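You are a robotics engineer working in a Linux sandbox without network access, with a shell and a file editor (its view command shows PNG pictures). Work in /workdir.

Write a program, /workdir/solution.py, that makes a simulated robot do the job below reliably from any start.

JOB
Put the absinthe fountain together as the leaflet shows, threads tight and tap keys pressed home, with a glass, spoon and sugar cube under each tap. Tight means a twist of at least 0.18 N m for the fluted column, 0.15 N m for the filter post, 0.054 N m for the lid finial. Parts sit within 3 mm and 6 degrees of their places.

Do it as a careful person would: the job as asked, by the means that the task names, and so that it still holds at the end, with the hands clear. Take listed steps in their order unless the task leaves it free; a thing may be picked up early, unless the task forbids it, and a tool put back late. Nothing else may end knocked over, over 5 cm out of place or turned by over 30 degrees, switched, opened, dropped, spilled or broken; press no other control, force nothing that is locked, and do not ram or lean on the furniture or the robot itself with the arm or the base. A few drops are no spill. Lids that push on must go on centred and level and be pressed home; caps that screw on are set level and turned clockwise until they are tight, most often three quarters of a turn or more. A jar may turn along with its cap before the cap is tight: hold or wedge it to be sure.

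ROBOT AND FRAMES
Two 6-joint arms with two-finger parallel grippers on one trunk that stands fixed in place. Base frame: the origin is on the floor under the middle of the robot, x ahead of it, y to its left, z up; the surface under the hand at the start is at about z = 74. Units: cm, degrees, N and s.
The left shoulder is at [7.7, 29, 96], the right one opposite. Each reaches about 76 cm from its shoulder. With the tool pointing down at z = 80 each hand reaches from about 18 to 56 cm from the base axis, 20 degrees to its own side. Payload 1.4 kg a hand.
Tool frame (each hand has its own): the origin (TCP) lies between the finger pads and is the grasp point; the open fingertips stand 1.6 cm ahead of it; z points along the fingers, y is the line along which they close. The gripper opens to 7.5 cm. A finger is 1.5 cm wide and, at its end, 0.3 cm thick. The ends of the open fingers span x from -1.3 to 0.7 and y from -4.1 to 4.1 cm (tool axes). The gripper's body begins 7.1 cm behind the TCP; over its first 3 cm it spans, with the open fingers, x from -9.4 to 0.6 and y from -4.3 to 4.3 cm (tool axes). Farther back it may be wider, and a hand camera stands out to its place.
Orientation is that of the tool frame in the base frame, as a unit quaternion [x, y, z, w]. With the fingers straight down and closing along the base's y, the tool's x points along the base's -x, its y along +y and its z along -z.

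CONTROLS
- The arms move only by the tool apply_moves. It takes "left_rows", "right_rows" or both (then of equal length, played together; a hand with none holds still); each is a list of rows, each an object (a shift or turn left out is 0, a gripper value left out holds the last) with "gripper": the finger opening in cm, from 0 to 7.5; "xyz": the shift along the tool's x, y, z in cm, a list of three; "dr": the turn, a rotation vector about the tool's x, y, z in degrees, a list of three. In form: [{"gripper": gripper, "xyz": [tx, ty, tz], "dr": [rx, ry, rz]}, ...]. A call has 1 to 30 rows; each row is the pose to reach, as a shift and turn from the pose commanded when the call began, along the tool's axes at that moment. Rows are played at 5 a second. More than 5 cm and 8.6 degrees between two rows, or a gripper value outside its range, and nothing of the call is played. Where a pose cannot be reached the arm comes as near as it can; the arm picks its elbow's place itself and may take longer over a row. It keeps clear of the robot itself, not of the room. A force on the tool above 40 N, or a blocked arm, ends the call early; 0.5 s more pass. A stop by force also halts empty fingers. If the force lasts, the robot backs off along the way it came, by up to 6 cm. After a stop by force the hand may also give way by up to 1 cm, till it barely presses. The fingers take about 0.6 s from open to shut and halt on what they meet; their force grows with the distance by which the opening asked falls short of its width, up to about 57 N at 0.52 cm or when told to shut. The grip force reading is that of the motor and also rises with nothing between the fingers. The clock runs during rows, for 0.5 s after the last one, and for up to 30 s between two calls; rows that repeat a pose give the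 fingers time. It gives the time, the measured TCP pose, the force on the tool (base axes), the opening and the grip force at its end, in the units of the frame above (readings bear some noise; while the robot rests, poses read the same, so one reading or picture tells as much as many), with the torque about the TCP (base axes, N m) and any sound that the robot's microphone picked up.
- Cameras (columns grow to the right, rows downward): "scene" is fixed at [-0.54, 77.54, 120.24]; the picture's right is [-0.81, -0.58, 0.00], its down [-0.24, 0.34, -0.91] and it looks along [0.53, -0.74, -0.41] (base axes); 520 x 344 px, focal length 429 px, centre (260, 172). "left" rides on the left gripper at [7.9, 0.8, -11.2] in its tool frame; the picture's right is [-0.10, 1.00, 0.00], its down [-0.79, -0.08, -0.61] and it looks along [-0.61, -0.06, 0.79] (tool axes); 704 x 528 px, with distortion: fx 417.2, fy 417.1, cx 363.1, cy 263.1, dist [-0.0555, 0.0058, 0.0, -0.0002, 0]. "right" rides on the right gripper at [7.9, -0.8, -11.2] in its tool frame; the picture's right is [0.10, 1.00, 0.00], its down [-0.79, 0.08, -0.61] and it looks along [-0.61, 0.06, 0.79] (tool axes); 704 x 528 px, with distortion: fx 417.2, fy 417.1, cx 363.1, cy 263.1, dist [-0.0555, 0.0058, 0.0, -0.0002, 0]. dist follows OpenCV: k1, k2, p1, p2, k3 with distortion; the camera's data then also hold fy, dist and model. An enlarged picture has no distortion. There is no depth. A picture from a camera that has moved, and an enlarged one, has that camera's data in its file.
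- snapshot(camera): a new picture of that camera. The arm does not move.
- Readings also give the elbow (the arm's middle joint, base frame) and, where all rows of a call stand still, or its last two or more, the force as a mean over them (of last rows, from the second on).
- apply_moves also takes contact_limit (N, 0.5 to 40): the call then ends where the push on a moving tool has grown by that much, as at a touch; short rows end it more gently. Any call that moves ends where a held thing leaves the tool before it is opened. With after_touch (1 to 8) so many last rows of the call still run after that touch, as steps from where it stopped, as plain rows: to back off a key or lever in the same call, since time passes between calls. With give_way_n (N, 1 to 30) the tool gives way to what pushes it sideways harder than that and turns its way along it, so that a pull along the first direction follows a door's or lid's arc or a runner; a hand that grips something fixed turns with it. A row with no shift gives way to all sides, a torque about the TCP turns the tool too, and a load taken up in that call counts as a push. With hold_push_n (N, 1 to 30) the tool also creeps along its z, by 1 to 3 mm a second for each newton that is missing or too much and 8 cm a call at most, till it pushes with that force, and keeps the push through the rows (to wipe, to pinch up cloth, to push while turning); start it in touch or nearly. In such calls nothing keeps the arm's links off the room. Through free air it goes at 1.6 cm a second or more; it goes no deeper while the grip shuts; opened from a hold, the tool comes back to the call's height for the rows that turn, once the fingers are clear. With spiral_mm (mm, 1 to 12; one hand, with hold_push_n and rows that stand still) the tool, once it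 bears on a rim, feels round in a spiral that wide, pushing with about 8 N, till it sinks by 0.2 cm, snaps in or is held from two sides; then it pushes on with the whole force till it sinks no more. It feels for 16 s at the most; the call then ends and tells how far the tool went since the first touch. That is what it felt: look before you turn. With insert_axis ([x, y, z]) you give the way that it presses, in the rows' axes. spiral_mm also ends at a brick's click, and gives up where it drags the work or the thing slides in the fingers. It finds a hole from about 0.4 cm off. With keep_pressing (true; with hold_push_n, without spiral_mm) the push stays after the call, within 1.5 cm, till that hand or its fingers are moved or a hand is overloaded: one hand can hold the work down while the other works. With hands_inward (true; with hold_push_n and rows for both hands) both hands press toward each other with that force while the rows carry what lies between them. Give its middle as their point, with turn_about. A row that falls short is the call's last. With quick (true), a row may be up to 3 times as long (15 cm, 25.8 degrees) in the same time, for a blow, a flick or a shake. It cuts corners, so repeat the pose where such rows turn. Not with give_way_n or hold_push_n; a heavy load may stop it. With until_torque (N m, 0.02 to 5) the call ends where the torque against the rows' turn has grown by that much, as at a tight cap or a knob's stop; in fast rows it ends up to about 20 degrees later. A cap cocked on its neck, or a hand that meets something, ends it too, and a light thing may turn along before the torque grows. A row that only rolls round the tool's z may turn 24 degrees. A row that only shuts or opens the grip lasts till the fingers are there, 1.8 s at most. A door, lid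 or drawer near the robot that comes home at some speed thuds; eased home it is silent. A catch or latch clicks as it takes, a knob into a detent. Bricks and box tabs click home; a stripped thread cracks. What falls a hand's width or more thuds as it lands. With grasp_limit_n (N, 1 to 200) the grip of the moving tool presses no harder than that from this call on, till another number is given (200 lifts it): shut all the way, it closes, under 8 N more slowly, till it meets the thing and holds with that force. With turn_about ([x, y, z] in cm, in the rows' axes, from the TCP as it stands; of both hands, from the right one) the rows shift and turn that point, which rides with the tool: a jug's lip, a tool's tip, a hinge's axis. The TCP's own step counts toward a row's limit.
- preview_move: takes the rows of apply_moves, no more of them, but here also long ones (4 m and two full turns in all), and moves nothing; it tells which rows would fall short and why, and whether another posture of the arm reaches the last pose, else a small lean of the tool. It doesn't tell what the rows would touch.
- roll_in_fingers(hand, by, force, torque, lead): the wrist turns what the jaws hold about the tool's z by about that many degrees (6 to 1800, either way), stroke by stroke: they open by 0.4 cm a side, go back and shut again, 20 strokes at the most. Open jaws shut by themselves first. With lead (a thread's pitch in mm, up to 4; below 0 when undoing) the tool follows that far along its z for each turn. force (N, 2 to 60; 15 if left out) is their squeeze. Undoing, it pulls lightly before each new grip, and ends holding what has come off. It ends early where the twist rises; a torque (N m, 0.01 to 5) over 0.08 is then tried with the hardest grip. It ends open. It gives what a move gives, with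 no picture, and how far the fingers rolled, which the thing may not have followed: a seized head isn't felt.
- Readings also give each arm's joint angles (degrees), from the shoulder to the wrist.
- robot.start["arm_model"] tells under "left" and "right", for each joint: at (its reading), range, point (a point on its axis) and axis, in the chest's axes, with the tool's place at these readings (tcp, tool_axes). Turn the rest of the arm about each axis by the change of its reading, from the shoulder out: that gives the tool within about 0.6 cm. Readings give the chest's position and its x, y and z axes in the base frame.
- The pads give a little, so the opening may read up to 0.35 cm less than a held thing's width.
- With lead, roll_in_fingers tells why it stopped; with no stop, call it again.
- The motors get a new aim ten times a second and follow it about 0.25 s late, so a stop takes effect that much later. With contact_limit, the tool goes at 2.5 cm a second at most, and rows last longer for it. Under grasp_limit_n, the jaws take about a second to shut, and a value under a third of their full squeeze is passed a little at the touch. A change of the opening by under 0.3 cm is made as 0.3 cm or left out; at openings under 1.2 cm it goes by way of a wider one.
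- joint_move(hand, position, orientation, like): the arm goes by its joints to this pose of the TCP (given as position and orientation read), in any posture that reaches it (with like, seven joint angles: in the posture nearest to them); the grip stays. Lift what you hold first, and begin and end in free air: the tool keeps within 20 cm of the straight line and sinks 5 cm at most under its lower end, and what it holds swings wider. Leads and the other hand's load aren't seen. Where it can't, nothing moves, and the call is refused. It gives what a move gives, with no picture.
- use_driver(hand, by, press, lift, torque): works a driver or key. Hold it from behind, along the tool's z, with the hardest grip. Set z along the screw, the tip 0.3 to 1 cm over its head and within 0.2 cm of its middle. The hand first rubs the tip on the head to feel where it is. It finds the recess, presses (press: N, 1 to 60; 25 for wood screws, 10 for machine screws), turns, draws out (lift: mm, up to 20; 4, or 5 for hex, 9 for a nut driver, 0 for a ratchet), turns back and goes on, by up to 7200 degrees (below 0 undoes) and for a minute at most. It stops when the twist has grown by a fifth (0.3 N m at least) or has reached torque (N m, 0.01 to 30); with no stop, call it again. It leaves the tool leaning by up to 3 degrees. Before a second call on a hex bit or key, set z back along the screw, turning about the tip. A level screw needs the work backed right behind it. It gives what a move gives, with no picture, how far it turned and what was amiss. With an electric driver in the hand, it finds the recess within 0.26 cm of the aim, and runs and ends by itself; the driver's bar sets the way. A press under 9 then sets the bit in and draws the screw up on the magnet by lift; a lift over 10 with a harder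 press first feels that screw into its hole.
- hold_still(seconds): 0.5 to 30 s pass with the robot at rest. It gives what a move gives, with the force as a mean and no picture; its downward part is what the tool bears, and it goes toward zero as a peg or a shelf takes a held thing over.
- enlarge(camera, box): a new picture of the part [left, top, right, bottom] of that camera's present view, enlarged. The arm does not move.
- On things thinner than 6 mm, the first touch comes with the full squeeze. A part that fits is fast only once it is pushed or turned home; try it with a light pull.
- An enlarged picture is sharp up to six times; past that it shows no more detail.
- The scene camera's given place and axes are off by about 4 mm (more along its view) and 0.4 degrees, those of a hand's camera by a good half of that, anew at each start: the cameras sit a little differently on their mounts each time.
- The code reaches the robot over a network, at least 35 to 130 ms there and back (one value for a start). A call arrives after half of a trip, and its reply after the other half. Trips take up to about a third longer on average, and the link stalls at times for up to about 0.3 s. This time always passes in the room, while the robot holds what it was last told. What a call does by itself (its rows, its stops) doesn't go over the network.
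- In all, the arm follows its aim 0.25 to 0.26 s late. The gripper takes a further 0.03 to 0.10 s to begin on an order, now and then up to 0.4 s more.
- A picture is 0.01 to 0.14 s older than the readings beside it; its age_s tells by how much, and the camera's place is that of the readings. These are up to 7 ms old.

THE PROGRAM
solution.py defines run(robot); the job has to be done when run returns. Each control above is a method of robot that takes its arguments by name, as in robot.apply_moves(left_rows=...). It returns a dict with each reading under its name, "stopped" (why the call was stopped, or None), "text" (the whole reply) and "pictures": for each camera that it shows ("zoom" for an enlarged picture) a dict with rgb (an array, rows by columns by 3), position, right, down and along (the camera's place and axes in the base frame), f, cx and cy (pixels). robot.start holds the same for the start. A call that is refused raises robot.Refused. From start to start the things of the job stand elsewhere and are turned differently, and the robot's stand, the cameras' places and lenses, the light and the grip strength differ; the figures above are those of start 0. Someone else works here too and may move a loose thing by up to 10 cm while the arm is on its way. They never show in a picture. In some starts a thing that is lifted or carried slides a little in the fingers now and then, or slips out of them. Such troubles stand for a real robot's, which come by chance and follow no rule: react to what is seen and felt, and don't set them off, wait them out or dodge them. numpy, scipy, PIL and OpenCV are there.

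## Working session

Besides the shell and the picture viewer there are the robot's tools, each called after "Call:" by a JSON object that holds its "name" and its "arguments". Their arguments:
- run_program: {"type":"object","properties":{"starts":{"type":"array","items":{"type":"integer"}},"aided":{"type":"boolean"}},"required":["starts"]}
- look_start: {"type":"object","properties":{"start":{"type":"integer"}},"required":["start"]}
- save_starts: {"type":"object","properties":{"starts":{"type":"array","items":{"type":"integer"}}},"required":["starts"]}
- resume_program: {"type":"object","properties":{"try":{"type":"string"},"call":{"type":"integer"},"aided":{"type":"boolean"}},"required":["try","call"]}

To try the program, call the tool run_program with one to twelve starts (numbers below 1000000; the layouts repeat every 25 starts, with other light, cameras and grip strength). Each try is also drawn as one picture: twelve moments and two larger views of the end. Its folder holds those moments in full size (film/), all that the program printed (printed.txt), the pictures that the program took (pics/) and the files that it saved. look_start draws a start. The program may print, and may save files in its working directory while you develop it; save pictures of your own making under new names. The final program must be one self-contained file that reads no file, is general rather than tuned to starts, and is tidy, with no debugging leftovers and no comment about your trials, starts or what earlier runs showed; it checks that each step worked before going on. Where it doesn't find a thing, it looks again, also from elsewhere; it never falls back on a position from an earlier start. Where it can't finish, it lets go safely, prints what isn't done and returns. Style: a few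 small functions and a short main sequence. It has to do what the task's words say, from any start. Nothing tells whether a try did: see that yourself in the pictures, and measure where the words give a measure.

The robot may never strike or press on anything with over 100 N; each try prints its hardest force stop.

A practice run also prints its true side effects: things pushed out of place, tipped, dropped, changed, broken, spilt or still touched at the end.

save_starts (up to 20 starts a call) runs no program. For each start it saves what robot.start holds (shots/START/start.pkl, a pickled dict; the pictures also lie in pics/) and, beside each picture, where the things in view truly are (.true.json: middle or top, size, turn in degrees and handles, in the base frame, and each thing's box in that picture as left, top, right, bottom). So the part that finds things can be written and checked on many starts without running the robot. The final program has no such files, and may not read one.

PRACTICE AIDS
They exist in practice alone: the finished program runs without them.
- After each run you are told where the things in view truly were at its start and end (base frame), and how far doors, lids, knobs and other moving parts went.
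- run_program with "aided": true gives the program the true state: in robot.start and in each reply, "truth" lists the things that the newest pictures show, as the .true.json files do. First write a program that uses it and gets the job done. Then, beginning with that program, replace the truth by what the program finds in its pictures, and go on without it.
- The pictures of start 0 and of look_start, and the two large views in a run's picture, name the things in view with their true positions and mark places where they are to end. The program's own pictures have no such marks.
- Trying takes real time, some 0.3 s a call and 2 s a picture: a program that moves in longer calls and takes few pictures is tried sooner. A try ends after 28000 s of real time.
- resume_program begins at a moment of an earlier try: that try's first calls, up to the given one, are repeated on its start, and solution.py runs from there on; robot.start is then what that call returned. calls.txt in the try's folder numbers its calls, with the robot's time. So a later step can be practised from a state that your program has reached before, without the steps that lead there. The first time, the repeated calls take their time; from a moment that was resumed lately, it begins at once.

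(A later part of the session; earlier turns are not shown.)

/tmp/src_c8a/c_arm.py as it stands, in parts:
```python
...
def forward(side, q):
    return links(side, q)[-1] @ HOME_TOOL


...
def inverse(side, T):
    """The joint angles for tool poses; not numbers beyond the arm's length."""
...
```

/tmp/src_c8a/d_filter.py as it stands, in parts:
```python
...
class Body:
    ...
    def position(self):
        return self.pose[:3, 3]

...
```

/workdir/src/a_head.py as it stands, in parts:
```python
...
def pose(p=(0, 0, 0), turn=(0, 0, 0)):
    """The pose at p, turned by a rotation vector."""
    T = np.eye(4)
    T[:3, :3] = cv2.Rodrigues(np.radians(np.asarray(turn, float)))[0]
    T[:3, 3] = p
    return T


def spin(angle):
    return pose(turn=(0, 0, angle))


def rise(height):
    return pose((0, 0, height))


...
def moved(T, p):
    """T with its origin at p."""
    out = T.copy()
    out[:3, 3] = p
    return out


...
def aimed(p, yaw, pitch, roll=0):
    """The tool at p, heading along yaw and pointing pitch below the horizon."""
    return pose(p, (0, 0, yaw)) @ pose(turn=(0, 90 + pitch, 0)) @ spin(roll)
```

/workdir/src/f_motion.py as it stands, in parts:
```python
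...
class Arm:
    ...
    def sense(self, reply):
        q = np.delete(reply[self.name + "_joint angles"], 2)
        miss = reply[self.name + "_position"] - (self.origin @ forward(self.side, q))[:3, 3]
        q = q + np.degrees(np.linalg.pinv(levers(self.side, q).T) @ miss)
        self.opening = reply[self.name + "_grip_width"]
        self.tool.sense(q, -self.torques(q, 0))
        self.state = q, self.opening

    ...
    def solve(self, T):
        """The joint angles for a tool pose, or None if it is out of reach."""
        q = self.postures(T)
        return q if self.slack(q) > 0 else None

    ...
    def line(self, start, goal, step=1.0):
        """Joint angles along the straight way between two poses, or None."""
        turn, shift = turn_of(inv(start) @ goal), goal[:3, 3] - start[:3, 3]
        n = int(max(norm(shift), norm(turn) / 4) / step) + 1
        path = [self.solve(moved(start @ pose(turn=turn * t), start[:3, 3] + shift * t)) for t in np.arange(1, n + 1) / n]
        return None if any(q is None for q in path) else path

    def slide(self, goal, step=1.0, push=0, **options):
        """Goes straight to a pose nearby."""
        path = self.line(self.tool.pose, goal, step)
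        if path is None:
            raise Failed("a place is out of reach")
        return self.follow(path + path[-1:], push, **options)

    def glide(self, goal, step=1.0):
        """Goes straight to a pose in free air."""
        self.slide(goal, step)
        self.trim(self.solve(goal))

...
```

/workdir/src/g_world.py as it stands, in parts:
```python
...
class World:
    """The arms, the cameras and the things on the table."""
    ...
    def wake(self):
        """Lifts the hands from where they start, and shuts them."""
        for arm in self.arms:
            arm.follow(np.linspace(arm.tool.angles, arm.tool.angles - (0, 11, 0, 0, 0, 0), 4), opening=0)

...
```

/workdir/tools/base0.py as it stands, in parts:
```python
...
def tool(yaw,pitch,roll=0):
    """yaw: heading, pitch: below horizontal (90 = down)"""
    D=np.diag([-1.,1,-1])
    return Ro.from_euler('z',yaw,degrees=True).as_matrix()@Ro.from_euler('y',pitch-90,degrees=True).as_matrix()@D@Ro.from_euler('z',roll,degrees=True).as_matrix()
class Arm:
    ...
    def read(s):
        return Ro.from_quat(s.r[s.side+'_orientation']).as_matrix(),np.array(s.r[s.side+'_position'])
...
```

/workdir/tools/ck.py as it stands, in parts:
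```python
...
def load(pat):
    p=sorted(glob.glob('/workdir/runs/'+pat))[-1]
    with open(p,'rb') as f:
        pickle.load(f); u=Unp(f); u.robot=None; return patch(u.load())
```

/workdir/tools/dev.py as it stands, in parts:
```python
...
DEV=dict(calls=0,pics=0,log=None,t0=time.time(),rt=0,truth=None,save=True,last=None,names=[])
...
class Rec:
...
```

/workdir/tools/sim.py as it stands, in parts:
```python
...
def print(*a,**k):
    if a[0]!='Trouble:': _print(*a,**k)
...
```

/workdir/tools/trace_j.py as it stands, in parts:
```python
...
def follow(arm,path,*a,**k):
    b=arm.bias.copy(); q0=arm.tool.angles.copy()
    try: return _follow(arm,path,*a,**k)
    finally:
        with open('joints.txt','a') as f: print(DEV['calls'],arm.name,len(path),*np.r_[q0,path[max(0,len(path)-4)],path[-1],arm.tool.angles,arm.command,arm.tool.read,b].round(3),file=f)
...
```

```bash
cd /workdir; cat src/m_hands.py src/r_job.py
```

```text
# ---------------------------------------------------------------- picking and placing

# How far above their seats the threads and tapers catch.
CATCH = {"column": 0.5, "post": 0.6, "finial": 0.4, "key": 0.5}


def unsettle(base):
    """Allows for the shift of a base that lies loose, after work on it."""
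    if base.kind in ("crosspiece", "lid", "saucer", "glass", "spoon"):
        base.loosen([0.2, 0.2, 1.5, 0.08, 0.08, 0.02] if base.kind != "crosspiece" else [0.1, 0.1, 1.5, 0, 0, 0])


def inspect(world, cameras, thing):
    """Measures a thing and what it stands on; gives how well it fitted."""
    return world.look(cameras, [t for t in (thing.parent, thing) if t in world.things], points_of(thing))[thing]


def confirm(world, arm, thing):
    """Measures a thing from both hands, and makes sure that it is there."""
    if inspect(world, [arm.camera, arm.other.camera], thing) < SEEN:
        raise Lost(thing, f"the {thing.kind} is not where it should be")


def reach_for(world, arm, thing, hold, grip):
    """Puts the open fingers round a thing. The tool follows what is seen of its place and heading."""
    planned, under = thing.pose @ grip, ground(thing.shape, thing.pose)

    def target():
        T = ground(thing.shape, thing.pose) @ inv(under) @ planned
        return over_table(moved(T, apply(thing.pose, grip[:3, 3])), hold.opening)

    arm.approach(hold.away(planned), hold.opening)
    if thing.parent is None:
        thing.loosen([0, 0, 2, 0.15, 0.15, 0])
    confirm(world, arm, thing)
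    arm.hold = hold
    arm.settle(hold.away(target(), 2), near=0.2, tries=3)
    inspect(world, [arm.camera], thing)
    arm.settle(target(), near=0.12, tries=3)


def draw_back(arm, opening):
    """Opens the fingers, and takes them away from what they are round."""
    hold, arm.hold, arm.held = arm.hold, None, None
    arm.follow([arm.tool.angles])
    arm.grip(opening)
    arm.glide(hold.away(arm.tool.pose), 0.7)


def pick(world, move):
    """Takes a thing and lifts it."""
    thing, arm, hold, lift = move.thing, move.arm, move.hold, lift_of(move.thing)
    reach_for(world, arm, thing, hold, move.grip)
    with contextlib.suppress(Lost):  # the thing may swing round as the fingers shut
        arm.grip(0, hold.squeeze)
    arm.grip(0, rows=1)
    if not hold.fits(arm.opening):
        raise Lost(thing, f"missed the {thing.kind}")
    thing.hand_over(arm.tool)
    thing.loosen([1.5, 1.5, 2, 0.08, 0.15, 0.08])
    arm.held, arm.move = thing, move
    arm.glide(rise(lift) @ arm.tool.pose, 0.5)
    if hold.use != "grab":
        inspect(world, [arm.camera], thing)


def align(world, arm, place, seat, height, near):
    """Brings the held thing to that height over its seat."""
    thing, cameras = arm.held, [arm.camera, arm.other.camera, world.scene]
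    for _ in range(5):
        spot, radius = apply(place.pose, place.entry * UP), np.clip(thing.shape.cloud[:, 1].max(), 1.6, 5)
        scores = world.look(cameras, [place.base, thing], np.r_[spot + circle(radius, 2.2, n=12), spot + circle(radius, -1.5, n=12)])
        if scores[place.base] < 0.25 and world.scene in cameras and place.base.kind in ("plinth", *SETTING):
            confirm(world, arm, place.base)
        if scores[thing] < SEEN + 0.05 * (not thing.shape.clear):
            thing.loosen([6, 6, 6, 0.4, 0.1, 0.4])
            continue
        above, cameras = place.pose @ rise(height) @ seat, cameras[:2]
        miss = apply(inv(above), thing.position)
        if norm(miss[:2]) < near and abs(miss[2]) < 0.2 and norm(turn_of(inv(above) @ thing.pose)) < 1.2:
            return
        arm.settle(above @ inv(thing.local), thing.local[:3, 3], near * 0.7)


def height_over(place, seat, thing):
    return (inv(place.pose) @ thing.pose)[2, 3] - seat[2, 3]


def lower(arm, place, seat, height, push=0, step=0.25):
    """Lowers the held thing to that height over its seat; gives the height that it got to."""
    arm.slide(place.pose @ rise(height) @ seat @ inv(arm.held.local), step, push)
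    return height_over(place, seat, arm.held)


def feel_round(arm, place, seat, radius):
    """Slides the held thing in a spiral over what it rests on, pressing lightly."""
    t = np.linspace(0, 1, 29)[1:]
    height, turns = height_over(place, seat, arm.held) - 0.3, 6 * np.pi * t ** 0.8
    path = [arm.solve(place.pose @ pose((r * np.cos(a), r * np.sin(a), height)) @ seat @ inv(arm.held.local))
            for r, a in zip(radius * np.minimum(0.3 + t, 5 - 5 * t), turns)]
    arm.follow([q for q in path if q is not None])


def insert(world, arm, place, seat):
    """Threads the held thing onto its place, or sets it on it; seat is its pose in the place's axes."""
    thing, entry = arm.held, place.entry
    stop = CATCH.get(thing.kind, 0)
    first, inside = max(entry - 0.7, stop - 0.15), max(entry - 0.35, stop + 0.2)
    arm.approach(place.pose @ rise(entry + 0.5) @ seat @ inv(thing.local))
    thing.loosen([2, 2, 2, 0.15, 0.1, 0.15])
    unsettle(place.base)
    for _ in range(4):
        align(world, arm, place, seat, entry + 0.35, 0.07)
        for radius in (0.3, 0.55, None):
            if lower(arm, place, seat, first) < inside or entry == 0:
                if any(lower(arm, place, seat, stop, push, 0.4) < stop + 0.2 for push in ((0.7, 2, 4) if entry else [0])):
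                    return
            if radius:
                feel_round(arm, place, seat, radius)
        arm.glide(place.pose @ rise(entry + 0.4) @ seat @ inv(thing.local), 0.4)
        thing.loosen([1, 1, 1, 0.08, 0.06, 0.08])
    raise Failed(f"the {thing.kind} does not go in")


def set_down(arm, T):
    """Sets the held thing down on the table, at that pose."""
    goal = T @ inv(arm.held.local)
    arm.approach(rise(2) @ goal)
    arm.settle(rise(0.5) @ goal, near=0.15, tries=3)
    arm.slide(rise(-0.15) @ goal, 0.2)


def deliver(world, arm, place, seat):
    """Puts the held thing at a place, lets go of it and sees where it has come to rest."""
    thing, hold, base = arm.held, arm.hold, place.base
    if base is None:
        set_down(arm, place.pose @ seat)
        thing.put(None, place.seat, spread_of(place.seat) * (1, 1, 1, 0.5, 0.5, 1))
    else:
        insert(world, arm, place, seat)
        thing.put(base, place.seat @ rise(CATCH.get(thing.kind, 0)), [1.2, 1.2, 3, 0.15, 0.15, 0.15])
        unsettle(base)
    draw_back(arm, min(WIDE, arm.opening + 0.9))
    if hold.use == "grab":
        raise Lost(thing, f"the {thing.kind} may have rolled")
    confirm(world, arm, thing)


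def carry(world, move):
    """Makes one planned move."""
    thing, arm, place = move.thing, move.arm, move.place
    goal = place.pose @ move.pose @ move.grip
    tools = [rise(place.entry) @ goal, goal, thing.pose @ move.grip, rise(lift_of(thing)) @ thing.pose @ move.grip]
    watch(world, arm, apply(place.pose, place.entry * UP), tools + [move.hold.away(T) for T in tools])
    pick(world, move)
    deliver(world, arm, place, move.pose)


def put_aside(world, arm):
    """Puts the held thing down at the best free place that its grip allows."""
    thing, hold = arm.held, arm.hold
    spaces = spaces_for(world, [thing])
    options = [(value, place, X) for place in free_places(world, thing)
               for value, X in ways(spaces, thing, place.pose, [(arm, hold)]).values()]
    if not options:
        raise Failed(f"found no room for the {thing.kind}")
    _, place, X = max(options, key=lambda option: option[0])
    world.park(arm.other)
    deliver(world, arm, place, X @ hold.pose @ inv(arm.move.grip))


# ---------------------------------------------------------------- screwing and pressing

# Each thread's pitch, the twist at which to stop, the squeeze that bears it, and the push on the part.
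# The push on the finial keeps the lid from turning with it.
THREADS = {"column": (0.125, 0.3, 52, 1), "post": (0.125, 0.18, 36, 1), "finial": (0.1, 0.09, 35, 10)}


def plan_strokes(world, thing):
    """The arm, the hold and the widest free arc of headings (clockwise) for turning a part on its thread."""
    spaces, turns, plans = spaces_for(world, [thing, thing.place.base]), np.arange(360, -360, -6), []
    spins = np.array([spin(turn) for turn in turns[:60]])
    for arm, hold in itertools.product(world.arms, [h for h in HOLDS[thing.kind] if h.use == "fit" and h.width > 2]):
        poses = thing.place.pose @ spins @ hold.pose
        q = arm.postures(np.array([poses, rise(1.2) @ poses, hold.away(rise(1) @ poses)]))
        free = [slack > 4 and spaces[arm].room(posture, [hold.width + 0.8]) > 0.3
                for posture, slack in zip(q[0], arm.slack(q[:2]).min(0))]
        for ok, run in itertools.groupby(range(120), lambda i: free[i % 60]):
            run = list(run)
            cut = max(0, len(run) - 23) // 2
            arc = turns[run[cut:len(run) - cut]]
            if ok and len(arc) > 3 and arm.slack(q[2, run[len(run) // 2] % 60]) > 2:
                plans.append((np.log(len(arc)) + 0.02 * cut - hold.cost / 2 + whim(thing), arm, hold, arc))
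    if not plans:
        raise Failed(f"can't reach the {thing.kind} to turn it")
    return max(plans, key=lambda plan: plan[0])[1:]


def arc_path(arm, thing, arc):
    path = [arm.solve(thing.pose @ spin(turn) @ arm.hold.pose) for turn in arc]
    if any(q is None for q in path):
        raise Failed(f"can't reach the {thing.kind} to turn it")
    return path


def stroke(arm, thing, arc, pitch, torque, squeeze, push):
    """Turns a part through an arc, or till it resists, and comes back with open fingers. Gives whether it resisted."""
    path, end, resists = arc_path(arm, thing, arc), len(arc) - 1, False
    arm.follow(path[:1], push, 0, True, grasp_limit_n=squeeze)
    if not arm.hold.fits(arm.opening):
        raise Failed(f"missed the {thing.kind}")
    try:
        arm.follow(path[1:] + path[-1:] * 2, [push] * end + [0, 0], until_torque=torque)
    except Resisted:
        end, resists = np.argmin(np.linalg.norm(path - arm.tool.angles, axis=1)), True
    arm.follow(path[end::-1] + path[:1], 0, arm.hold.width + 0.8, True)
    arm.trim(path[0])
    gap = height_over(thing.place, np.eye(4), thing)
    thing.local = rise(-np.clip(gap, 0, pitch * (arc[0] - arc[end]) / 360)) @ thing.local
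    return resists


def screw(world, thing):
    """Turns a part till it has gone all the way down and twice resists with more than the twist that makes it tight."""
    (pitch, torque, squeeze, push), place = THREADS[thing.kind], thing.place
    arm, hold, arc = plan_strokes(world, thing)
    tools = [thing.pose @ spin(turn) @ hold.pose for turn in np.roll(np.linspace(arc[0], arc[-1], 5), 3)]
    watch(world, arm, thing.position, tools + [hold.away(T) for T in tools])
    reach_for(world, arm, thing, hold, spin(arc[len(arc) // 2]) @ hold.pose)
    arm.follow(arc_path(arm, thing, arc[len(arc) // 2::-1]), 0, hold.width + 0.8, True)
    gap = height_over(place, np.eye(4), thing)
    for _ in range(int(2.5 * CATCH[thing.kind] / pitch) + 3):
        resists = any(stroke(arm, thing, arc, pitch, torque, squeeze, push) for _ in range(1 + 299 // (arc[0] - arc[-1])))
        thing.put(place.base, rise(height_over(place, np.eye(4), thing)) @ place.seat, [0.3, 0.3, 0, 0.03, 0.03, 0.1])
        unsettle(place.base)
        inspect(world, [arm.other.camera, arm.camera], thing)
        before, gap = gap, height_over(place, np.eye(4), thing)
        if resists and gap < 0.25 and stroke(arm, thing, arc[:6], pitch, torque, squeeze, push):
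            arm.follow(arc_path(arm, thing, arc[:len(arc) // 2 + 1]))
            return draw_back(arm, arm.opening)
        if before - gap < 0.4 * pitch:
            squeeze, push = min(1.15 * squeeze, 60), min(1.15 * push, 16)
    raise Failed(f"the {thing.kind} does not come tight")


# A key goes home when it is squeezed together with the spout under it.
PINCHES = [Hold(aimed(0.9 * UP, yaw, 0, roll), 0, 0.7, 4.7, 36, 2.4) for yaw in range(0, 180, 10) for roll in (90, -90)]


def press_home(world, key):
    """Presses a key into its tap, till it snaps in or the fingers tell that it is all the way down."""
    options = ways(spaces_for(world, [key, key.parent]), key, key.pose, itertools.product(world.arms, PINCHES), 0)
    if not options:
        raise Failed("can't reach the key to press it")
    (arm, hold), (_, X) = max(options.items(), key=lambda option: option[1][0])
    tool = key.pose @ X @ hold.pose
    watch(world, arm, key.position, [tool, hold.away(tool)])
    reach_for(world, arm, key, hold, rise(-0.2) @ X @ hold.pose)
    if not any("snap" in arm.grip(0, squeeze, rows=6)["text"] or 4.3 < arm.opening < 4.6 for squeeze in (hold.squeeze, 60)):
        raise Failed("the key does not go home")
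    draw_back(arm, hold.opening)
    key.put(key.parent, key.place.seat, [0.3, 0.3, 3, 0.03, 0.03, 0.15])
    confirm(world, arm, key)


# ---------------------------------------------------------------- the job

# The leaflet's steps: the part, what it goes on, its height on that, and how far above that the two first meet.
LEAFLET = [("foot", "plinth", 1.6, 3.4), ("column", "plinth", 3.8, 1.2), ("knop", "column", 10.8, 6.8),
           ("crosspiece", "column", 12.4, 5.2), ("gasket", "column", 15.4, 2.2), ("bowl", "column", 15.9, 1.7),
           ("post", "column", 16.3, 1.3), ("lid", "bowl", 8.4, 0.6), ("finial", "lid", 3.4, 1.0),
           ("key", "crosspiece", 1.8, 1.2), ("saucer", "plinth", 1.1, 0.5), ("glass", "saucer", 0.3, 1.1),
           ("spoon", "glass", 10.5, 0.0), ("sugar", "spoon", 0.2, 0.0)]
SETTING = ("saucer", "glass", "spoon", "sugar")
TAP = 10
# Spoons lie across the plinth. The crosspiece is set ahead by the little that tightening the post drags it.
YAWS = {"spoon": 90, "crosspiece": 1.2}


def find_things(world):
    """Finds all the things, and makes sure of the parts that were not clear."""
    world.wake()
    with world.aloft():
        take_stock(world, world.survey())
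        for thing in world.things[1:]:
            if thing.kind in HOLDS and thing.doubtful and not is_there(world, thing):
                find_again(world, thing)


def assign_places(world):
    """Gives each part its place, and lists the parts in the leaflet's order; of a pair, the left one comes first."""
    def all_of(kind):
        return sorted((t for t in world.things if t.kind == kind), key=lambda t: -t.position[1])

    world.loose = []
    for kind, base, height, entry in LEAFLET:
        parts, bases = all_of(kind), all_of(base)
        offsets = (TAP, -TAP) if len(parts) > len(bases) else (0, 0)
        for part, base, offset in zip(parts, bases * 2, offsets):
            part.place = Place(base, pose((offset, 0, height), (0, 0, YAWS.get(kind, 0))), entry)
            world.loose.append(part)
    world.parts = list(world.loose)


def in_place(part, share):
    """Whether a part is at its place, within a share of the 3 mm and 6 degrees allowed. What a pin guides gets more room."""
    T = inv(part.place.pose) @ part.pose
    yaw = wrap(heading(T[:3, 0]), PERIODS[part.kind]) if part.kind in PERIODS else 0
    aside, above = norm(T[:2, 3]) / (1 if part.kind in SETTING else 2.5), T[2, 3] - 1.5 * CATCH.get(part.kind, 0)
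    return part.parent is part.place.base and max(aside / 0.3, above / 0.4, np.hypot(lean(T), yaw) / 6) < share


def centre(world, place):
    """Shifts a place halfway from its base's middle to the spot under the tap, so that small errors don't add up."""
    T = inv(world.plinth.pose) @ place.base.pose
    x, _, z = apply(T, place.seat[2, 3] * UP)
    place.seat[:2, 3] = np.clip(apply(inv(T), (np.copysign(TAP, x), 0, z))[:2] / 2, -0.12, 0.12)


def fetch(world, part):
    """One move toward having a part at a place from which it can be taken later."""
    move = next_move(world, part, False)
    carry(world, move)
    return move.thing is part


def mount(world, part):
    """One step toward having a part at its place and fastened. Gives whether it is so."""
    if not in_place(part, min(0.55 + 0.05 * part.steps, 0.9)):
        if part.kind in SETTING[1:]:
            centre(world, part.place)
        carry(world, next_move(world, part))
        return False
    if part.kind in THREADS:
        screw(world, part)
    if part.kind == "key":
        press_home(world, part)
    return True


def free_hands(world):
    """Puts down what the hands hold, and takes them clear."""
    for arm in world.arms:
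        if arm.held:
            put_aside(world, arm)
        elif arm.hold:
            draw_back(arm, arm.hold.opening)


def recover(world, mishap):
    """Makes good a step that went wrong, and what goes wrong in doing so."""
    lost = []
    for _ in range(4):
        print("Trouble:", mishap)
        thing = getattr(mishap, "thing", None)
        if thing:
            lost += [thing] * (thing not in lost)
            for arm in world.arms:
                if arm.held is thing:
                    arm.held = None
                    thing.put(None, ground(thing.shape, thing.pose), LOOSE)
        try:
            free_hands(world)
            while lost:
                with world.aloft():
                    find_again(world, lost[0])
                lost.pop(0)
            return
        except Failed as another:
            mishap = another
    raise mishap


def attempt(world, step, part):
    """Takes one step for a part, and makes good what goes wrong. Gives what the step tells."""
    part.steps += 1
    if part.steps > 16:
        raise Failed(f"gave up on the {part.kind}")
    try:
        return step(world, part)
    except Failed as mishap:
        part.mishaps += 1
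        recover(world, mishap)


def clear_ways(world):
    """Moves the parts that the rising fountain would shut off."""
    for part in world.parts:
        while shut_off(world, part) and not attempt(world, fetch, part):
            pass


def assemble(world):
    """Mounts the parts in order. Those of the table setting that are seen to have shifted are set again."""
    while world.loose:
        if attempt(world, mount, world.loose[0]):
            del world.loose[0]
        world.loose = [part for part in world.parts if part in world.loose or part.kind in SETTING and not in_place(part, 0.95)]


def run(robot):
    world = World(robot)
    try:
        find_things(world)
        assign_places(world)
        clear_ways(world)
        assemble(world)
    except (Failed, robot.Refused) as reason:
        print("Stopped:", reason)
    for arm in world.arms:
        with contextlib.suppress(Failed):
            free_hands(world)
            world.park(arm)
    print("Not done: " + ", ".join(part.kind for part in world.loose) if world.loose else "The fountain is ready.")
```

```bash
cd /workdir; cat tools/dev.py tools/trace.py; ls tools; cat tools/brief.sh tools/jt.py tools/trace_j.py; cat solution.py
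```

```text
exec(open('/workdir/tools/lib.py').read())
import traceback, io
DEV=dict(calls=0,pics=0,log=None,t0=time.time(),rt=0,truth=None,save=True,last=None,names=[])
def log(*a):
    if DEV['log'] is None: DEV['log']=open('log.txt','w')
    print('[%d]'%DEV['calls'],*a,file=DEV['log'],flush=True)
class Rec:
    def __init__(s,robot): s.r=robot; s.start=robot.start; s.Refused=robot.Refused
    def __getattr__(s,n):
        def f(**k):
            t=time.time()
            try: r=getattr(s.r,n)(**k)
            finally: DEV['calls']+=1; DEV['rt']+=time.time()-t
            if 'truth' in r: DEV['truth']=r['truth']['things'] if isinstance(r['truth'],dict) else r['truth']
            if n in('snapshot','enlarge'):
                DEV['pics']+=1
            else:
                DEV['last']=r
                for line in r['text'].splitlines():
                    if any(w in line.lower() for w in('sound','heard','click','thud','crack','stopp','out of reach','leant')): log('TEXT',line)
            return r
        return f
class Pick(pickle.Pickler):
    def persistent_id(s,o):
        if isinstance(o,Shape): return ([k for k,v in SHAPES.items() if v is o]+['none'])[0]
        if isinstance(o,Rec): return 'robot'
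class Unp(pickle.Unpickler):
    def persistent_load(s,k): return s.robot if k=='robot' else SHAPES.get(k)
    def find_class(s,m,n): return globals()[n] if n in ('World','Arm','Body','Joints','Filter','Picture','Place','Hold','Hull','Move') else super().find_class(m,n)
def checkpoint(w,name):
    import types
    m=sys.modules.setdefault(World.__module__,types.ModuleType(World.__module__))
    for c in(World,Arm,Body,Joints,Filter,Picture,Place,Hold,Hull,Move): setattr(m,c.__name__,c)
    key=tuple(round(float(v),2) for a in('left','right') for v in DEV['last'][a+'_position'])
    with open('ck_%s_%d.pkl'%(name,DEV['calls']),'wb') as f: pickle.dump((key,DEV['calls'],DEV['last']['time_s']),f); Pick(f).dump(w)
    log('CHECKPOINT',name)
def patch(w):
    w.wary=False
    for a in w.arms: a.state=(a.tool.read,a.opening)
    for t in w.things: t.steps=getattr(t,'steps',0)
    if not hasattr(w,'parts'):
        for t in w.things: t.mishaps=0
        for a in w.arms: a.hold=None
        w.parts=[t for k,*_ in LEAFLET for t in sorted(w.things,key=lambda t:(t in w.loose,w.loose.index(t) if t in w.loose else 0)) if t.kind==k]
    return w
def resume(robot):
    key=np.array([v for a in('left','right') for v in robot.start.get(a+'_position',[0]*3)])
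    for p in sorted(glob.glob('/workdir/runs/*/ck_*.pkl'),reverse=True):
        with open(p,'rb') as f:
            k,n,t=pickle.load(f)
            if abs(key-k).max()<.05:
                u=Unp(f); u.robot=robot; w=patch(u.load()); DEV['calls']=n; DEV['last']=robot.start; print('resumed',p[14:]); return w
    raise SystemExit('no checkpoint')
def mark(w,name):
    r=w.robot.hold_still(seconds=.5)
    for a in w.arms: a.sense(r)
    checkpoint(w,name)
_measure=World.measure
def measure(w,picture,thing,*a,**k):
    before=inv(picture.camera.pose)@thing.pose
    fit=_measure(w,picture,thing,*a,**k)
    if not hasattr(picture,'free') and DEV['save']:
        if not hasattr(picture,'im'): picture.im=bgr(picture); picture.n=DEV['calls']; picture.fits=[]
        bl=w.blockers(picture.camera,thing)
        px=visible_edges(picture,thing.shape,fit.pose,bl)[0]
        for u in px: cv2.circle(picture.im,tuple((u*16).astype(int)),22,(0,255,0) if fit.used else (0,0,255),-1,cv2.LINE_AA,4)
        os.makedirs('ov',exist_ok=True); cv2.imwrite('ov/%04d.jpg'%picture.n,picture.im)
        d=apply(fit.pose,thing.shape.middle)-apply(before,thing.shape.middle)
        log('  see',picture.camera.kind,thing.kind,'%.2f n=%d'%(fit.score,fit.count),'shift',d,'turn %.1f'%norm(fit.twist[:3]))
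        picture.fits.append((thing.kind,fit.pose,fit.score,[(t.kind,inv(picture.camera.pose)@t.pose) for t in w.things if t is not thing],[T for s,T in bl[-11:]]))
        with open('ov/%04d.pkl'%picture.n,'wb') as f: pickle.dump(dict(f=picture.f,centre=picture.centre,warp=picture.warp,cam=picture.camera.kind,pose=picture.camera.pose,fits=picture.fits,jpg=cv2.imencode('.jpg',picture.rgb,[1,95])[1]),f)
    return fit
World.measure=measure
def traced(name,show=lambda *a,**k:''):
    owner,attr=(globals()[name.split('.')[0]],name.split('.')[1]) if '.' in name else (None,name)
    f=getattr(owner,attr) if owner else globals()[attr]
    def g(*a,**k):
        try: r=f(*a,**k)
        except Failed as e: log(attr,'FAILED',e); raise
        log(attr,show(r,*a,**k)); return r
    setattr(owner,attr,g) if owner else globals().__setitem__(attr,g)
def miss(arm,goal): return 'miss %s %.1fdeg'%(arm.tool.pose[:3,3]-goal[:3,3],norm(turn_of(inv(goal)@arm.tool.pose)))
traced('Arm.slide',lambda r,arm,goal,*a,**k:'%s %s %s F%s'%(arm.name,miss(arm,goal),a,np.array(r[arm.name+'_ft_force'])))
traced('Arm.travel',lambda r,arm,goal,*a,**k:'%s to %s %s'%(arm.name,goal[:3,3],miss(arm,goal)))
traced('Arm.grip',lambda r,arm,*a,**k:'%s %s -> %.2f %.1fN'%(arm.name,a,arm.opening,DEV['last'][arm.name+'_grasp_force']))
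for _f in sorted(glob.glob('/workdir/tools/trace*.py')): exec(open(_f).read())
def begin(robot):
    robot=Rec(robot)
    if robot.start.get('time_s',1)>0: return resume(robot)
    w=World(robot); find_things(w)
    r=robot.hold_still(seconds=.5)
    for a in w.arms: a.sense(r)
    assign_places(w); log('stock',[(t.kind,np.round(t.position,1).tolist(),round(lean(t.pose))) for t in w.things])
    checkpoint(w,'stock'); return w
def guard(f):
    def run(robot):
        try: f(begin(robot))
        except Failed as e: print('FAILED',e); log(traceback.format_exc())
        import resource
        print('calls',DEV['calls'],'pics',DEV['pics'],'real %.0f robot %.0f cpu %.0f mem %.0f'%(time.time()-DEV['t0'],DEV['rt'],time.process_time(),resource.getrusage(0).ru_maxrss/1e3))
    return run
def whole(w):
    if DEV['calls']<70 and not getattr(w,'fetched',0):
        clear_ways(w); log('FETCHED')
        w.fetched=1
    assemble(w)
    for arm in w.arms: w.park(arm)
    print('END',[t.kind for t in w.loose]); mark(w,'end')
def get(w,kind): return [t for t in w.things if t.kind==kind][0]
traced('lower',lambda r,arm,place,seat,h,*a:'to %.2f %s got %.2f lateral %s'%(h,a,r,(inv(place.pose@seat)@arm.held.pose)[:2,3]))
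traced('feel_round',lambda r,arm,place,seat,rad:'%.2f got %.2f lateral %s'%(rad,height_over(place,seat,arm.held),(inv(place.pose@seat)@arm.held.pose)[:2,3]))
traced('align',lambda r,w,arm,place,seat,h,near:'%s'%untwist(inv(place.pose@rise(h)@seat)@arm.held.pose))
def show(p): return 'NONE' if p is None else '%s %s %s pitch %.0f merit %.1f to %s'%(p.thing.kind,p.arm.name,p.hold.use,np.degrees(np.arcsin(-p.hold.pose[2,2])),p.merit,'goal' if p.place is p.thing.place else p.place.pose[:3,3])
traced('next_move',lambda r,*a,**k:show(r))
traced('carry',lambda r,w,m:'%s off %s'%(m.thing.kind,untwist(inv(m.place.pose)@m.thing.pose)))
traced('plan_strokes',lambda r,w,t:'%s pitch %.0f arc %s'%(r[0].name,np.degrees(np.arcsin(-r[1].pose[2,2])),r[2][[0,-1]]))
traced('stroke',lambda r,arm,t,*a,**k:'Tz %d h %.3f'%(r,height_over(t.place,np.eye(4),t)))
traced('find_again',lambda r,w,t:'%s at %s lean %.0f'%(t.kind,t.position,lean(t.pose)))
traced('Space.detour',lambda r,sp,a,b,need,s:'need %s %s'%(need,r and len(r)))
_pick=pick
def pick(w,m):
    b=m.arm.bias.copy(); g=Arm.glide; st={}
    def glide(s,*a):
        st['b']=s.bias.copy(); g(s,*a)
    Arm.glide=glide
    try: _pick(w,m)
    finally: Arm.glide=g
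    arm=m.arm; d=(arm.bias-st['b']); d=d+np.clip(d*7/3,-.21,.21); L=levers(arm.side,arm.tool.angles,apply(arm.held.local,arm.held.shape.middle))@UP/100/STIFFNESS
    log('weight',m.thing.kind,'%.2f'%(WEIGHTS.get(m.thing.kind,0)+(L*d/DEAD_BAND**2).sum()/(L*L/DEAD_BAND**2).sum()),'in hand off',untwist(m.grip@m.thing.local))
_recover=recover
def recover(w,mishap):
    log('MISHAP',mishap,''.join(traceback.format_tb(mishap.__traceback__)).count('File') and [f.name for f in traceback.extract_tb(mishap.__traceback__) if f.name!='g'])
    _recover(w,mishap)
_mount=mount
def mount(w,part):
    r=_mount(w,part)
    if not r or part.kind in THREADS or part.kind=='key':
        if r: log('off',part.kind,untwist(inv(part.place.pose)@part.pose))
        was=w.loose; w.loose=was[1:] if r else was; mark(w,part.kind+'done'*bool(r)); w.loose=was
    return r
traced('is_there',lambda r,w,t:'%s %s %s'%(t.kind,r,t.position))
_TopView=TopView; _take_stock=take_stock; _seek=seek
def dump(name,obj):
    import types
    m=sys.modules.setdefault(World.__module__,types.ModuleType(World.__module__))
    for c in(World,Arm,Body,Joints,Filter,Picture,Place,Hold,Hull,Move): setattr(m,c.__name__,c)
    with open(name,'wb') as f: Pick(f).dump(obj)
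def take_stock(w,pics):
    import fcntl,gc,ctypes
    if isinstance(w.robot,Rec): dump('first.pkl',(w,pics))
    with open('/tmp/stock%d.lock'%(os.getpid()%2),'w') as f:
        fcntl.flock(f,fcntl.LOCK_EX); _take_stock(w,pics); pics.clear(); gc.collect(); ctypes.CDLL('libc.so.6').malloc_trim(0)
def seek(w,view,kinds,allowed,lost=None):
    if lost and isinstance(w.robot,Rec): dump('again_%d.pkl'%DEV['calls'],(w,view.pictures,view.area,lost))
    for k,T,fit in _seek(w,view,kinds,allowed,lost):
        if lost or fit<.36: log('seek',k,T[:3,3],'%.2f'%fit,len(view.pictures))
        yield k,T,fit
def log_truth():
    for t in DEV['truth'] or []: log('  TRUTH',t['name'],t['centre'],t['yaw'],t['tilt'],t['foot_top_z'])
_recover2=recover
def recover(w,mishap):
    log_truth(); _recover2(w,mishap)
__pycache__
align.py
ba.py
ba2.py
base0.py
brief.sh
build.py
cal.py
camfit.py
ck.py
dev.py
ed.py
fake.py
geo0.py
jt.py
kfit.py
kfit2.py
kin0.py
lib.py
mont.py
nav0.py
off.py
rec.py
rect.py
sf.py
sim.py
trace.py
trace_j.py
why.py
#!/bin/bash
# brief.sh RUN [from] [to]
awk -F'[][]' -v a=${2:-0} -v b=${3:-99999} '$2>=a && $2<=b' runs/$1/log.txt | grep -E "MISHAP|FETCHED|next_move|off |weight|lower|feel|carry |TEXT h|TEXT.*(reach|leant|force|left the)|FAILED|strokes|stroke |find_again|is_there|seek|press|CHECK" | grep -v "^ " | cut -c1-130 | sed -E 's/lower to //; s/lateral //; s/^\[[0-9]+\] stroke Tz ([-0-9.]+) h ([-0-9.]+)[0-9]/\1:\2/; s/\(([0-9]\.[0-9]{2})[0-9]+/(\1/; s/  +/ /g' | paste -sd'|' | sed 's/CHECKPOINT \([a-z]*\)|/CK \1\n/g'
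import sys,numpy as np
np.set_printoptions(precision=1,suppress=True,linewidth=200,floatmode='fixed')
for l in open(f'/workdir/runs/{sys.argv[1]}/joints.txt'):
    p=l.split(); q0,qm,want,got,cmd,read,b=np.array(p[3:],float).reshape(7,6)
    if int(sys.argv[2])<=int(p[0])<=int(sys.argv[3]) and abs(want-got).max()>=float(sys.argv[4]): print(p[0],p[1][0],p[2],'want',want.round(),'err',want-got,'cmd-read',cmd-read,'bias',b)
_follow=Arm.follow
def follow(arm,path,*a,**k):
    b=arm.bias.copy(); q0=arm.tool.angles.copy()
    try: return _follow(arm,path,*a,**k)
    finally:
        with open('joints.txt','a') as f: print(DEV['calls'],arm.name,len(path),*np.r_[q0,path[max(0,len(path)-4)],path[-1],arm.tool.angles,arm.command,arm.tool.read,b].round(3),file=f)
Arm.follow=follow
exec(open('/workdir/tools/dev.py').read())
def f(w):
    attempt(w,mount,w.loose[0])
run=guard(f)
```

```bash
cd /workdir; cat tools/trace_x.py 2>/dev/null | head -120; cat tools/ed.py tools/ck.py tools/lib.py tools/build.py; ls runs | tail -30; df -h /workdir | tail -1
```

```text
def sub(f,a,b):
    f='/workdir/'+f; s=open(f).read(); assert s.count(a)==1,(f,a,s.count(a)); open(f,'w').write(s.replace(a,b))
def cut(f,a,b,new):
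    f='/workdir/'+f; s=open(f).read(); i=s.index(a); j=s.index(b,i) if b else len(s); open(f,'w').write(s[:i]+new+s[j:])
exec(open('/workdir/tools/dev.py').read())
DEV['log']=sys.stdout
def load(pat):
    p=sorted(glob.glob('/workdir/runs/'+pat))[-1]
    with open(p,'rb') as f:
        pickle.load(f); u=Unp(f); u.robot=None; return patch(u.load())
import sys,pickle,json,time,glob,os
sys.path.insert(0,'/workdir/tools')
for _f in sorted(glob.glob('/workdir/src/[a-y]_*.py')): exec(compile(open(_f).read(),_f,'exec'))
from rect import hcat,vcat
np.set_printoptions(precision=2,suppress=True,linewidth=200)
def overlay(im,picture,shape,T,blockers=(),col=(0,0,255),sc=1):
    px,_,_=visible_edges(picture,shape,T,blockers)
    for u in px: cv2.circle(im,tuple((((u+.5)*sc-.5)*16).astype(int)),8,col,-1,cv2.LINE_AA,4)
    return px
def bgr(p,sc=1,g=1.3): return cv2.resize(np.clip(p.rgb[:,:,::-1]*g,0,255).astype(np.uint8),None,fx=sc,fy=sc,interpolation=cv2.INTER_CUBIC if sc>=1 else cv2.INTER_AREA)
def campose(c):
    T=np.eye(4); T[:3,:3]=Rotation.from_matrix(np.c_[c['right'],c['down'],c['along']]).as_matrix(); T[:3,3]=c['position']; return T
KIND={'marble plinth':'plinth','bell foot':'foot','green knop':'knop','tap crosspiece':'crosspiece','rubber gasket':'gasket','fountain bowl':'bowl','domed lid':'lid','pewter saucer':'saucer','absinthe glass':'glass','slotted spoon':'spoon','sugar cube':'sugar','fluted column':'column'}
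def truth(s):
    out={}
    for c in['scene','left','right']:
        for t in json.load(open(f'/workdir/shots/{s}/pics/000_{c}.true.json'))['things']:
            if t['name'] in KIND:
                T=pose(t['centre'][:2]+[t['foot_top_z'][0]],(0,0,t['yaw']))
                if 'spoon' in t['name']: T=T@pose((-2.78,0,0))
                out[str(t['centre'])]=(KIND[t['name']],T)
    return list(out.values())
def scatter(x,y,xl,yl,w=260,h=260,grid=.5,title=''):
    im=np.full((h,w,3),255,np.uint8); X=lambda v:int((v-xl[0])/(xl[1]-xl[0])*w); Y=lambda v:int(h-(v-yl[0])/(yl[1]-yl[0])*h)
    for g in np.arange(-40,41)*grid:
        c=(0,0,0) if g==0 else (215,215,215); cv2.line(im,(X(g),0),(X(g),h),c); cv2.line(im,(0,Y(g)),(w,Y(g)),c)
    for a,b in zip(x,y): cv2.circle(im,(X(a),Y(b)),2,(200,0,0),-1)
    cv2.putText(im,title,(3,12),0,.4,(0,0,200)); cv2.rectangle(im,(0,0),(w-1,h-1),(0,0,0)); return im
import glob,sys
def source(dev=True):
    return ''.join(open(f).read() for f in sorted(glob.glob('/workdir/src/[a-y]_*.py')))
if __name__=='__main__':
    s=source()
    for f in sys.argv[1:]: s+='\n\n'+open(f).read()
    open('/workdir/solution.py','w').write(s); compile(s,'solution.py','exec'); print(len(s.splitlines()),'lines')
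019_start2
020_start10
020_start2
020_start5
021_start2
022_start2
023_start2
024_start2
025_start2
026_start2
027_start2
028_start2
029_start2
030_start2
031_start2
032_start2
033_start2
034_start0
034_start1
034_start3
034_start6
035_start6
036_start0
037_start0
037_start1
037_start3
037_start5
037_start7
037_start9
038_start0
/dev/vda        252G  6.3G   75G   8% /
```

```bash
cd /workdir; ls runs/037_start0 runs/038_start0 | head -80; head -5 runs/037_start0/calls.txt | cut -c1-400; grep -n "torque" runs/037_start0/log.txt | head; grep -n "travel" runs/037_start0/log.txt | awk -F'miss' '{print $1 " miss" $2}' | sed -n '20,140p' | cut -c1-110 | awk 'NR%3==0'
```

```text
runs/037_start0:
again_1149.pkl
again_1231.pkl
again_644.pkl
again_67.pkl
calls.txt
ck_bowl_396.pkl
ck_column_151.pkl
ck_columndone_209.pkl
ck_crosspiece_327.pkl
ck_end_1272.pkl
ck_finial_606.pkl
ck_finial_685.pkl
ck_finialdone_753.pkl
ck_foot_112.pkl
ck_gasket_367.pkl
ck_glass_1007.pkl
ck_glass_972.pkl
ck_key_792.pkl
ck_key_859.pkl
ck_keydone_810.pkl
ck_keydone_873.pkl
ck_knop_253.pkl
ck_knop_282.pkl
ck_lid_582.pkl
ck_post_422.pkl
ck_post_455.pkl
ck_postdone_553.pkl
ck_saucer_907.pkl
ck_saucer_939.pkl
ck_spoon_1037.pkl
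ck_spoon_1068.pkl
ck_spoon_1114.pkl
ck_stock_76.pkl
ck_sugar_1191.pkl
ck_sugar_1268.pkl
film
film.png
first.pkl
log.txt
ov
pics
printed.txt
solution.py

runs/038_start0:
calls.txt
ck_knop_264.pkl
film
film.png
joints.txt
log.txt
ov
pics
printed.txt
solution.py
1 1.8 s apply_moves
2 3.5 s apply_moves
3 4.3 s apply_moves
4 7.7 s apply_moves
5 8.5 s apply_moves
189:[198] TEXT stopped in row 13 (left hand): the torque grew by the amount asked; the commanded pose is now the measured one
195:[203] TEXT stopped in row 2 (left hand): the torque grew by the amount asked; the commanded pose is now the measured one
610:[542] TEXT stopped in row 7 (left hand): the torque grew by the amount asked; the commanded pose is now the measured one
616:[547] TEXT stopped in row 3 (left hand): the torque grew by the amount asked; the commanded pose is now the measured one
829:[742] TEXT stopped in row 3 (right hand): the torque grew by the amount asked; the commanded pose is now the measured one
835:[747] TEXT stopped in row 3 (right hand): the torque grew by the amount asked; the commanded pose is now the measured one
22:[46] travel right to [ 20. -36. 100.]  miss [-0.09  0.03  0.05] 0.1deg
28:[52] travel left to [22.82 33.03 99.64]  miss [-0.03  0.09  0.07] 0.5deg
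34:[57] travel right to [23.28 14.74 98.34]  miss [ 0.44 -0.05 -0.13] 0.6deg
37:[62] travel left to [21.76 35.13 99.02]  miss [-0.1  -0.1   0.04] 0.2deg
41:[68] travel left to [24.9  31.3  99.58]  miss [ 0.02 -0.08 -0.05] 0.2deg
49:[74] travel left to [42.57 30.79 99.64]  miss [-0.02 -0.19 -0.05] 0.1deg
67:[88] travel right to [52.73  7.41 82.42]  miss [-0.04  0.08  0.14] 0.8deg
118:[126] travel left to [52.57  7.91 90.32]  miss [-0.06 -0.12  0.09] 0.1deg
202:[210] travel right to [ 49.35  -3.46 100.79]  miss [ 0.12 -0.17 -0.19] 0.5deg
233:[222] travel left to [63.48  4.64 78.7 ]  miss [-0.32  0.21 -0.89] 0.7deg
275:[245] travel right to [ 45.4  -13.9   83.11]  miss [ 0.01 -0.1  -0.06] 0.3deg
299:[268] travel right to [52.53  7.16 97.91]  miss [-0.08 -0.22 -0.18] 0.3deg
338:[296] travel left to [52.97  8.31 98.98]  miss [-0.71  0.07  0.59] 0.3deg
399:[341] travel left to [52.52  8.05 97.45]  miss [-0.53 -0.07  0.3 ] 0.5deg
480:[397] travel right to [ 33.56 -22.55  80.97]  miss [-0.12 -0.08 -0.17] 0.5deg
507:[423] travel right to [ 45.32 -18.59 104.09]  miss [-0.16 -0.09 -0.07] 0.3deg
551:[456] travel left to [ 52.48   7.99 106.35]  miss [-0.08 -0.07  0.06] 0.2deg
636:[567] travel left to [ 52.42   7.98 107.12]  miss [ 0.39 -0.21  0.01] 0.4deg
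678:[598] travel right to [35.77 13.54 83.1 ]  miss [ 0.16 -0.13 -0.27] 0.7deg
690:[610] travel right to [ 64.79 -14.65  79.3 ]  miss [ 0.25 -0.17 -0.13] 0.6deg
726:[631] travel right to [ 24. -42. 103.]  miss [-0.14  0.5  -0.05] 1.1deg
729:[637] travel right to [22.44 -0.76 99.1 ]  miss [ 0.15 -0.12 -0.12] 0.7deg
732:[643] travel left to [22.77 17.69 98.18]  miss [-0.27 -0.15 -0.06] 0.6deg
737:[648] travel right to [ 24.01   0.84 100.07]  miss [ 0.17  0.06 -0.22] 0.5deg
754:[663] travel right to [ 52.34   6.99 107.86]  miss [-0.42  0.17  0.04] 1.2deg
842:[755] travel right to [ 47.06  -1.13 100.21]  miss [0.13 0.06 0.05] 0.4deg
892:[794] travel left to [42.71 34.12 99.05]  miss [ 0.14 -0.08  0.01] 0.4deg
917:[813] travel left to [45.01 22.79 79.57]  miss [-0.07  0.31 -0.07] 0.9deg
982:[861] travel left to [48.6  -2.34 93.37]  miss [-0.05  0.01  0.06] 0.3deg
1049:[909] travel left to [45.31 23.83 84.05]  miss [ 0.06 -0.08  0.17] 0.3deg
1092:[941] travel right to [ 24. -42. 103.]  miss [ 0.53 -0.37  0.57] 2.0deg
1134:[974] travel left to [ 24.  42. 103.]  miss [ 0.12 -0.25  0.5 ] 0.7deg
1178:[1008] travel left to [42.83 14.11 92.8 ]  miss [ 0.02  0.4  -0.53] 0.9deg
1218:[1038] travel right to [ 24. -42. 103.]  miss [ 0.37 -0.25  0.5 ] 2.0deg
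1260:[1070] travel left to [45.3  23.84 94.43]  miss [0.07 0.05 0.1 ] 0.9deg
1320:[1115] travel left to [30.53 26.73 85.  ]  miss [-0.15 -0.07  0.28] 0.3deg
1357:[1136] travel right to [ 24. -42. 103.]  miss [ 0.54 -0.64  0.62] 2.6deg
1360:[1141] travel right to [ 24. -42. 103.]  miss [0.08 0.21 0.3 ] 1.6deg
1363:[1146] travel left to [34.63 19.63 98.95]  miss [0.03 0.14 0.07] 0.6deg
1368:[1152] travel left to [41.52 21.39 99.7 ]  miss [-0.   -0.1   0.08] 0.3deg
```

```bash
cd /workdir; export OMP_NUM_THREADS=1 OPENBLAS_NUM_THREADS=1; python3 - <<'E'
exec(open('/workdir/tools/ck.py').read())
w=load('037_start0/ck_stock*')
for t in w.things: print(t.kind,t.position.round(1))
E
```

```text
plinth [53.1  7.7 74. ]
leaflet [76.6 -4.7 74.2]
rack [35.8 34.6 74. ]
spoon [ 33.9 -23.1  75.6]
spoon [ 39.3 -22.7  75.5]
rest [ 36.6 -22.6  74. ]
gasket [41.4 -0.6 75.4]
stand [41.5 -0.6 74. ]
knop [64.6  2.  73.9]
crosspiece [32.6  8.5 74. ]
post [49.2 26.6 75.2]
bowl [68.7 25.9 74. ]
saucer [37.1 -9.3 74. ]
saucer [ 69.5 -22.9  74. ]
sugar [43.8 16.1 74. ]
sugar [65.  12.5 74. ]
glass [ 60.4 -20.8  73.8]
glass [67.5 -5.6 73.9]
finial [ 66.  -14.   75.2]
key [30.9 39.9 75. ]
key [42.3 20.9 74.9]
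foot [42.  10.3 74.1]
lid [47.2 40.6 74. ]
column [35.8 41.8 75.8]
```

```bash
cd /workdir; cat > solution.py <<'E'
exec(open('/workdir/tools/dev.py').read())
def run(robot):
    w=World(Rec(robot)); arm=w.arms[1]; r=w.robot
    def rd(tag,rep):
        arm.sense(rep); print(tag,'read',arm.tool.read,'F',rep['right_ft_force'],rep['stopped'])
    def F(q): return forward(arm.side,q)
    w.wake()
    T=aimed((46,-34,86),0,45)
    arm.follow(arm.line(arm.tool.pose,rise(12)@T,4)); arm.glide(T,3); arm.glide(T,3)
    for rep in range(2):
        arm.glide(moved(T,(46,-34,77)),2)
        print('free cmd-read',arm.command-arm.tool.read)
        arm.slide(moved(T,(46,-34,75.2)),.5,push=10)
        print('push cmd-read',arm.command-arm.tool.read,arm.tool.pose[:3,3])
        c0=arm.command.copy(); P=arm.tool.pose
        try:
            arm.follow([arm.solve(moved(spin(-a)@P,P[:3,3])) for a in range(0,60,6)],10,until_torque=.03)
        except Resisted as e: print(e)
        qs=arm.tool.read.copy(); print('c0',c0,'stop',qs,DEV['last']['right_ft_force'])
        rd('still',r.hold_still(seconds=1))
        up=(arm.origin@F(qs))[:3,:3].T@UP
        rd('null',r.apply_moves(right_rows=[{'xyz':[0,0,0]}]*2))
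        rd('up',r.apply_moves(right_rows=[{'xyz':list(up*k)} for k in (2,4,6,6,6)]))
        real=inverse(arm.side,F(arm.tool.read)@pose(-up*6))
        print('real cmd at stop ~',real,'minus stop',real-qs)
        arm.command=inverse(arm.side,F(qs)@pose(up*6))
        rep=DEV['last']; t0=rep['time_s']
        G=arm.origin@F(arm.command)
        rep=r.joint_move(hand='right',position=list(G[:3,3]),orientation=list(Rotation.from_matrix(G[:3,:3]).as_quat()),like=list(rep['right_joint angles']))
        rd('jm',rep); print(rep['text'][:300],'dt',rep['time_s']-t0,'cmd-read',arm.command-arm.tool.read)
        arm.follow(arm.line(arm.tool.pose,moved(T,(36,-14,98)),4)); print('far cmd-read',arm.command-arm.tool.read)
        arm.follow(arm.line(arm.tool.pose,T,4)); print('back cmd-read',arm.command-arm.tool.read)
E
```

```text
(no output)
```

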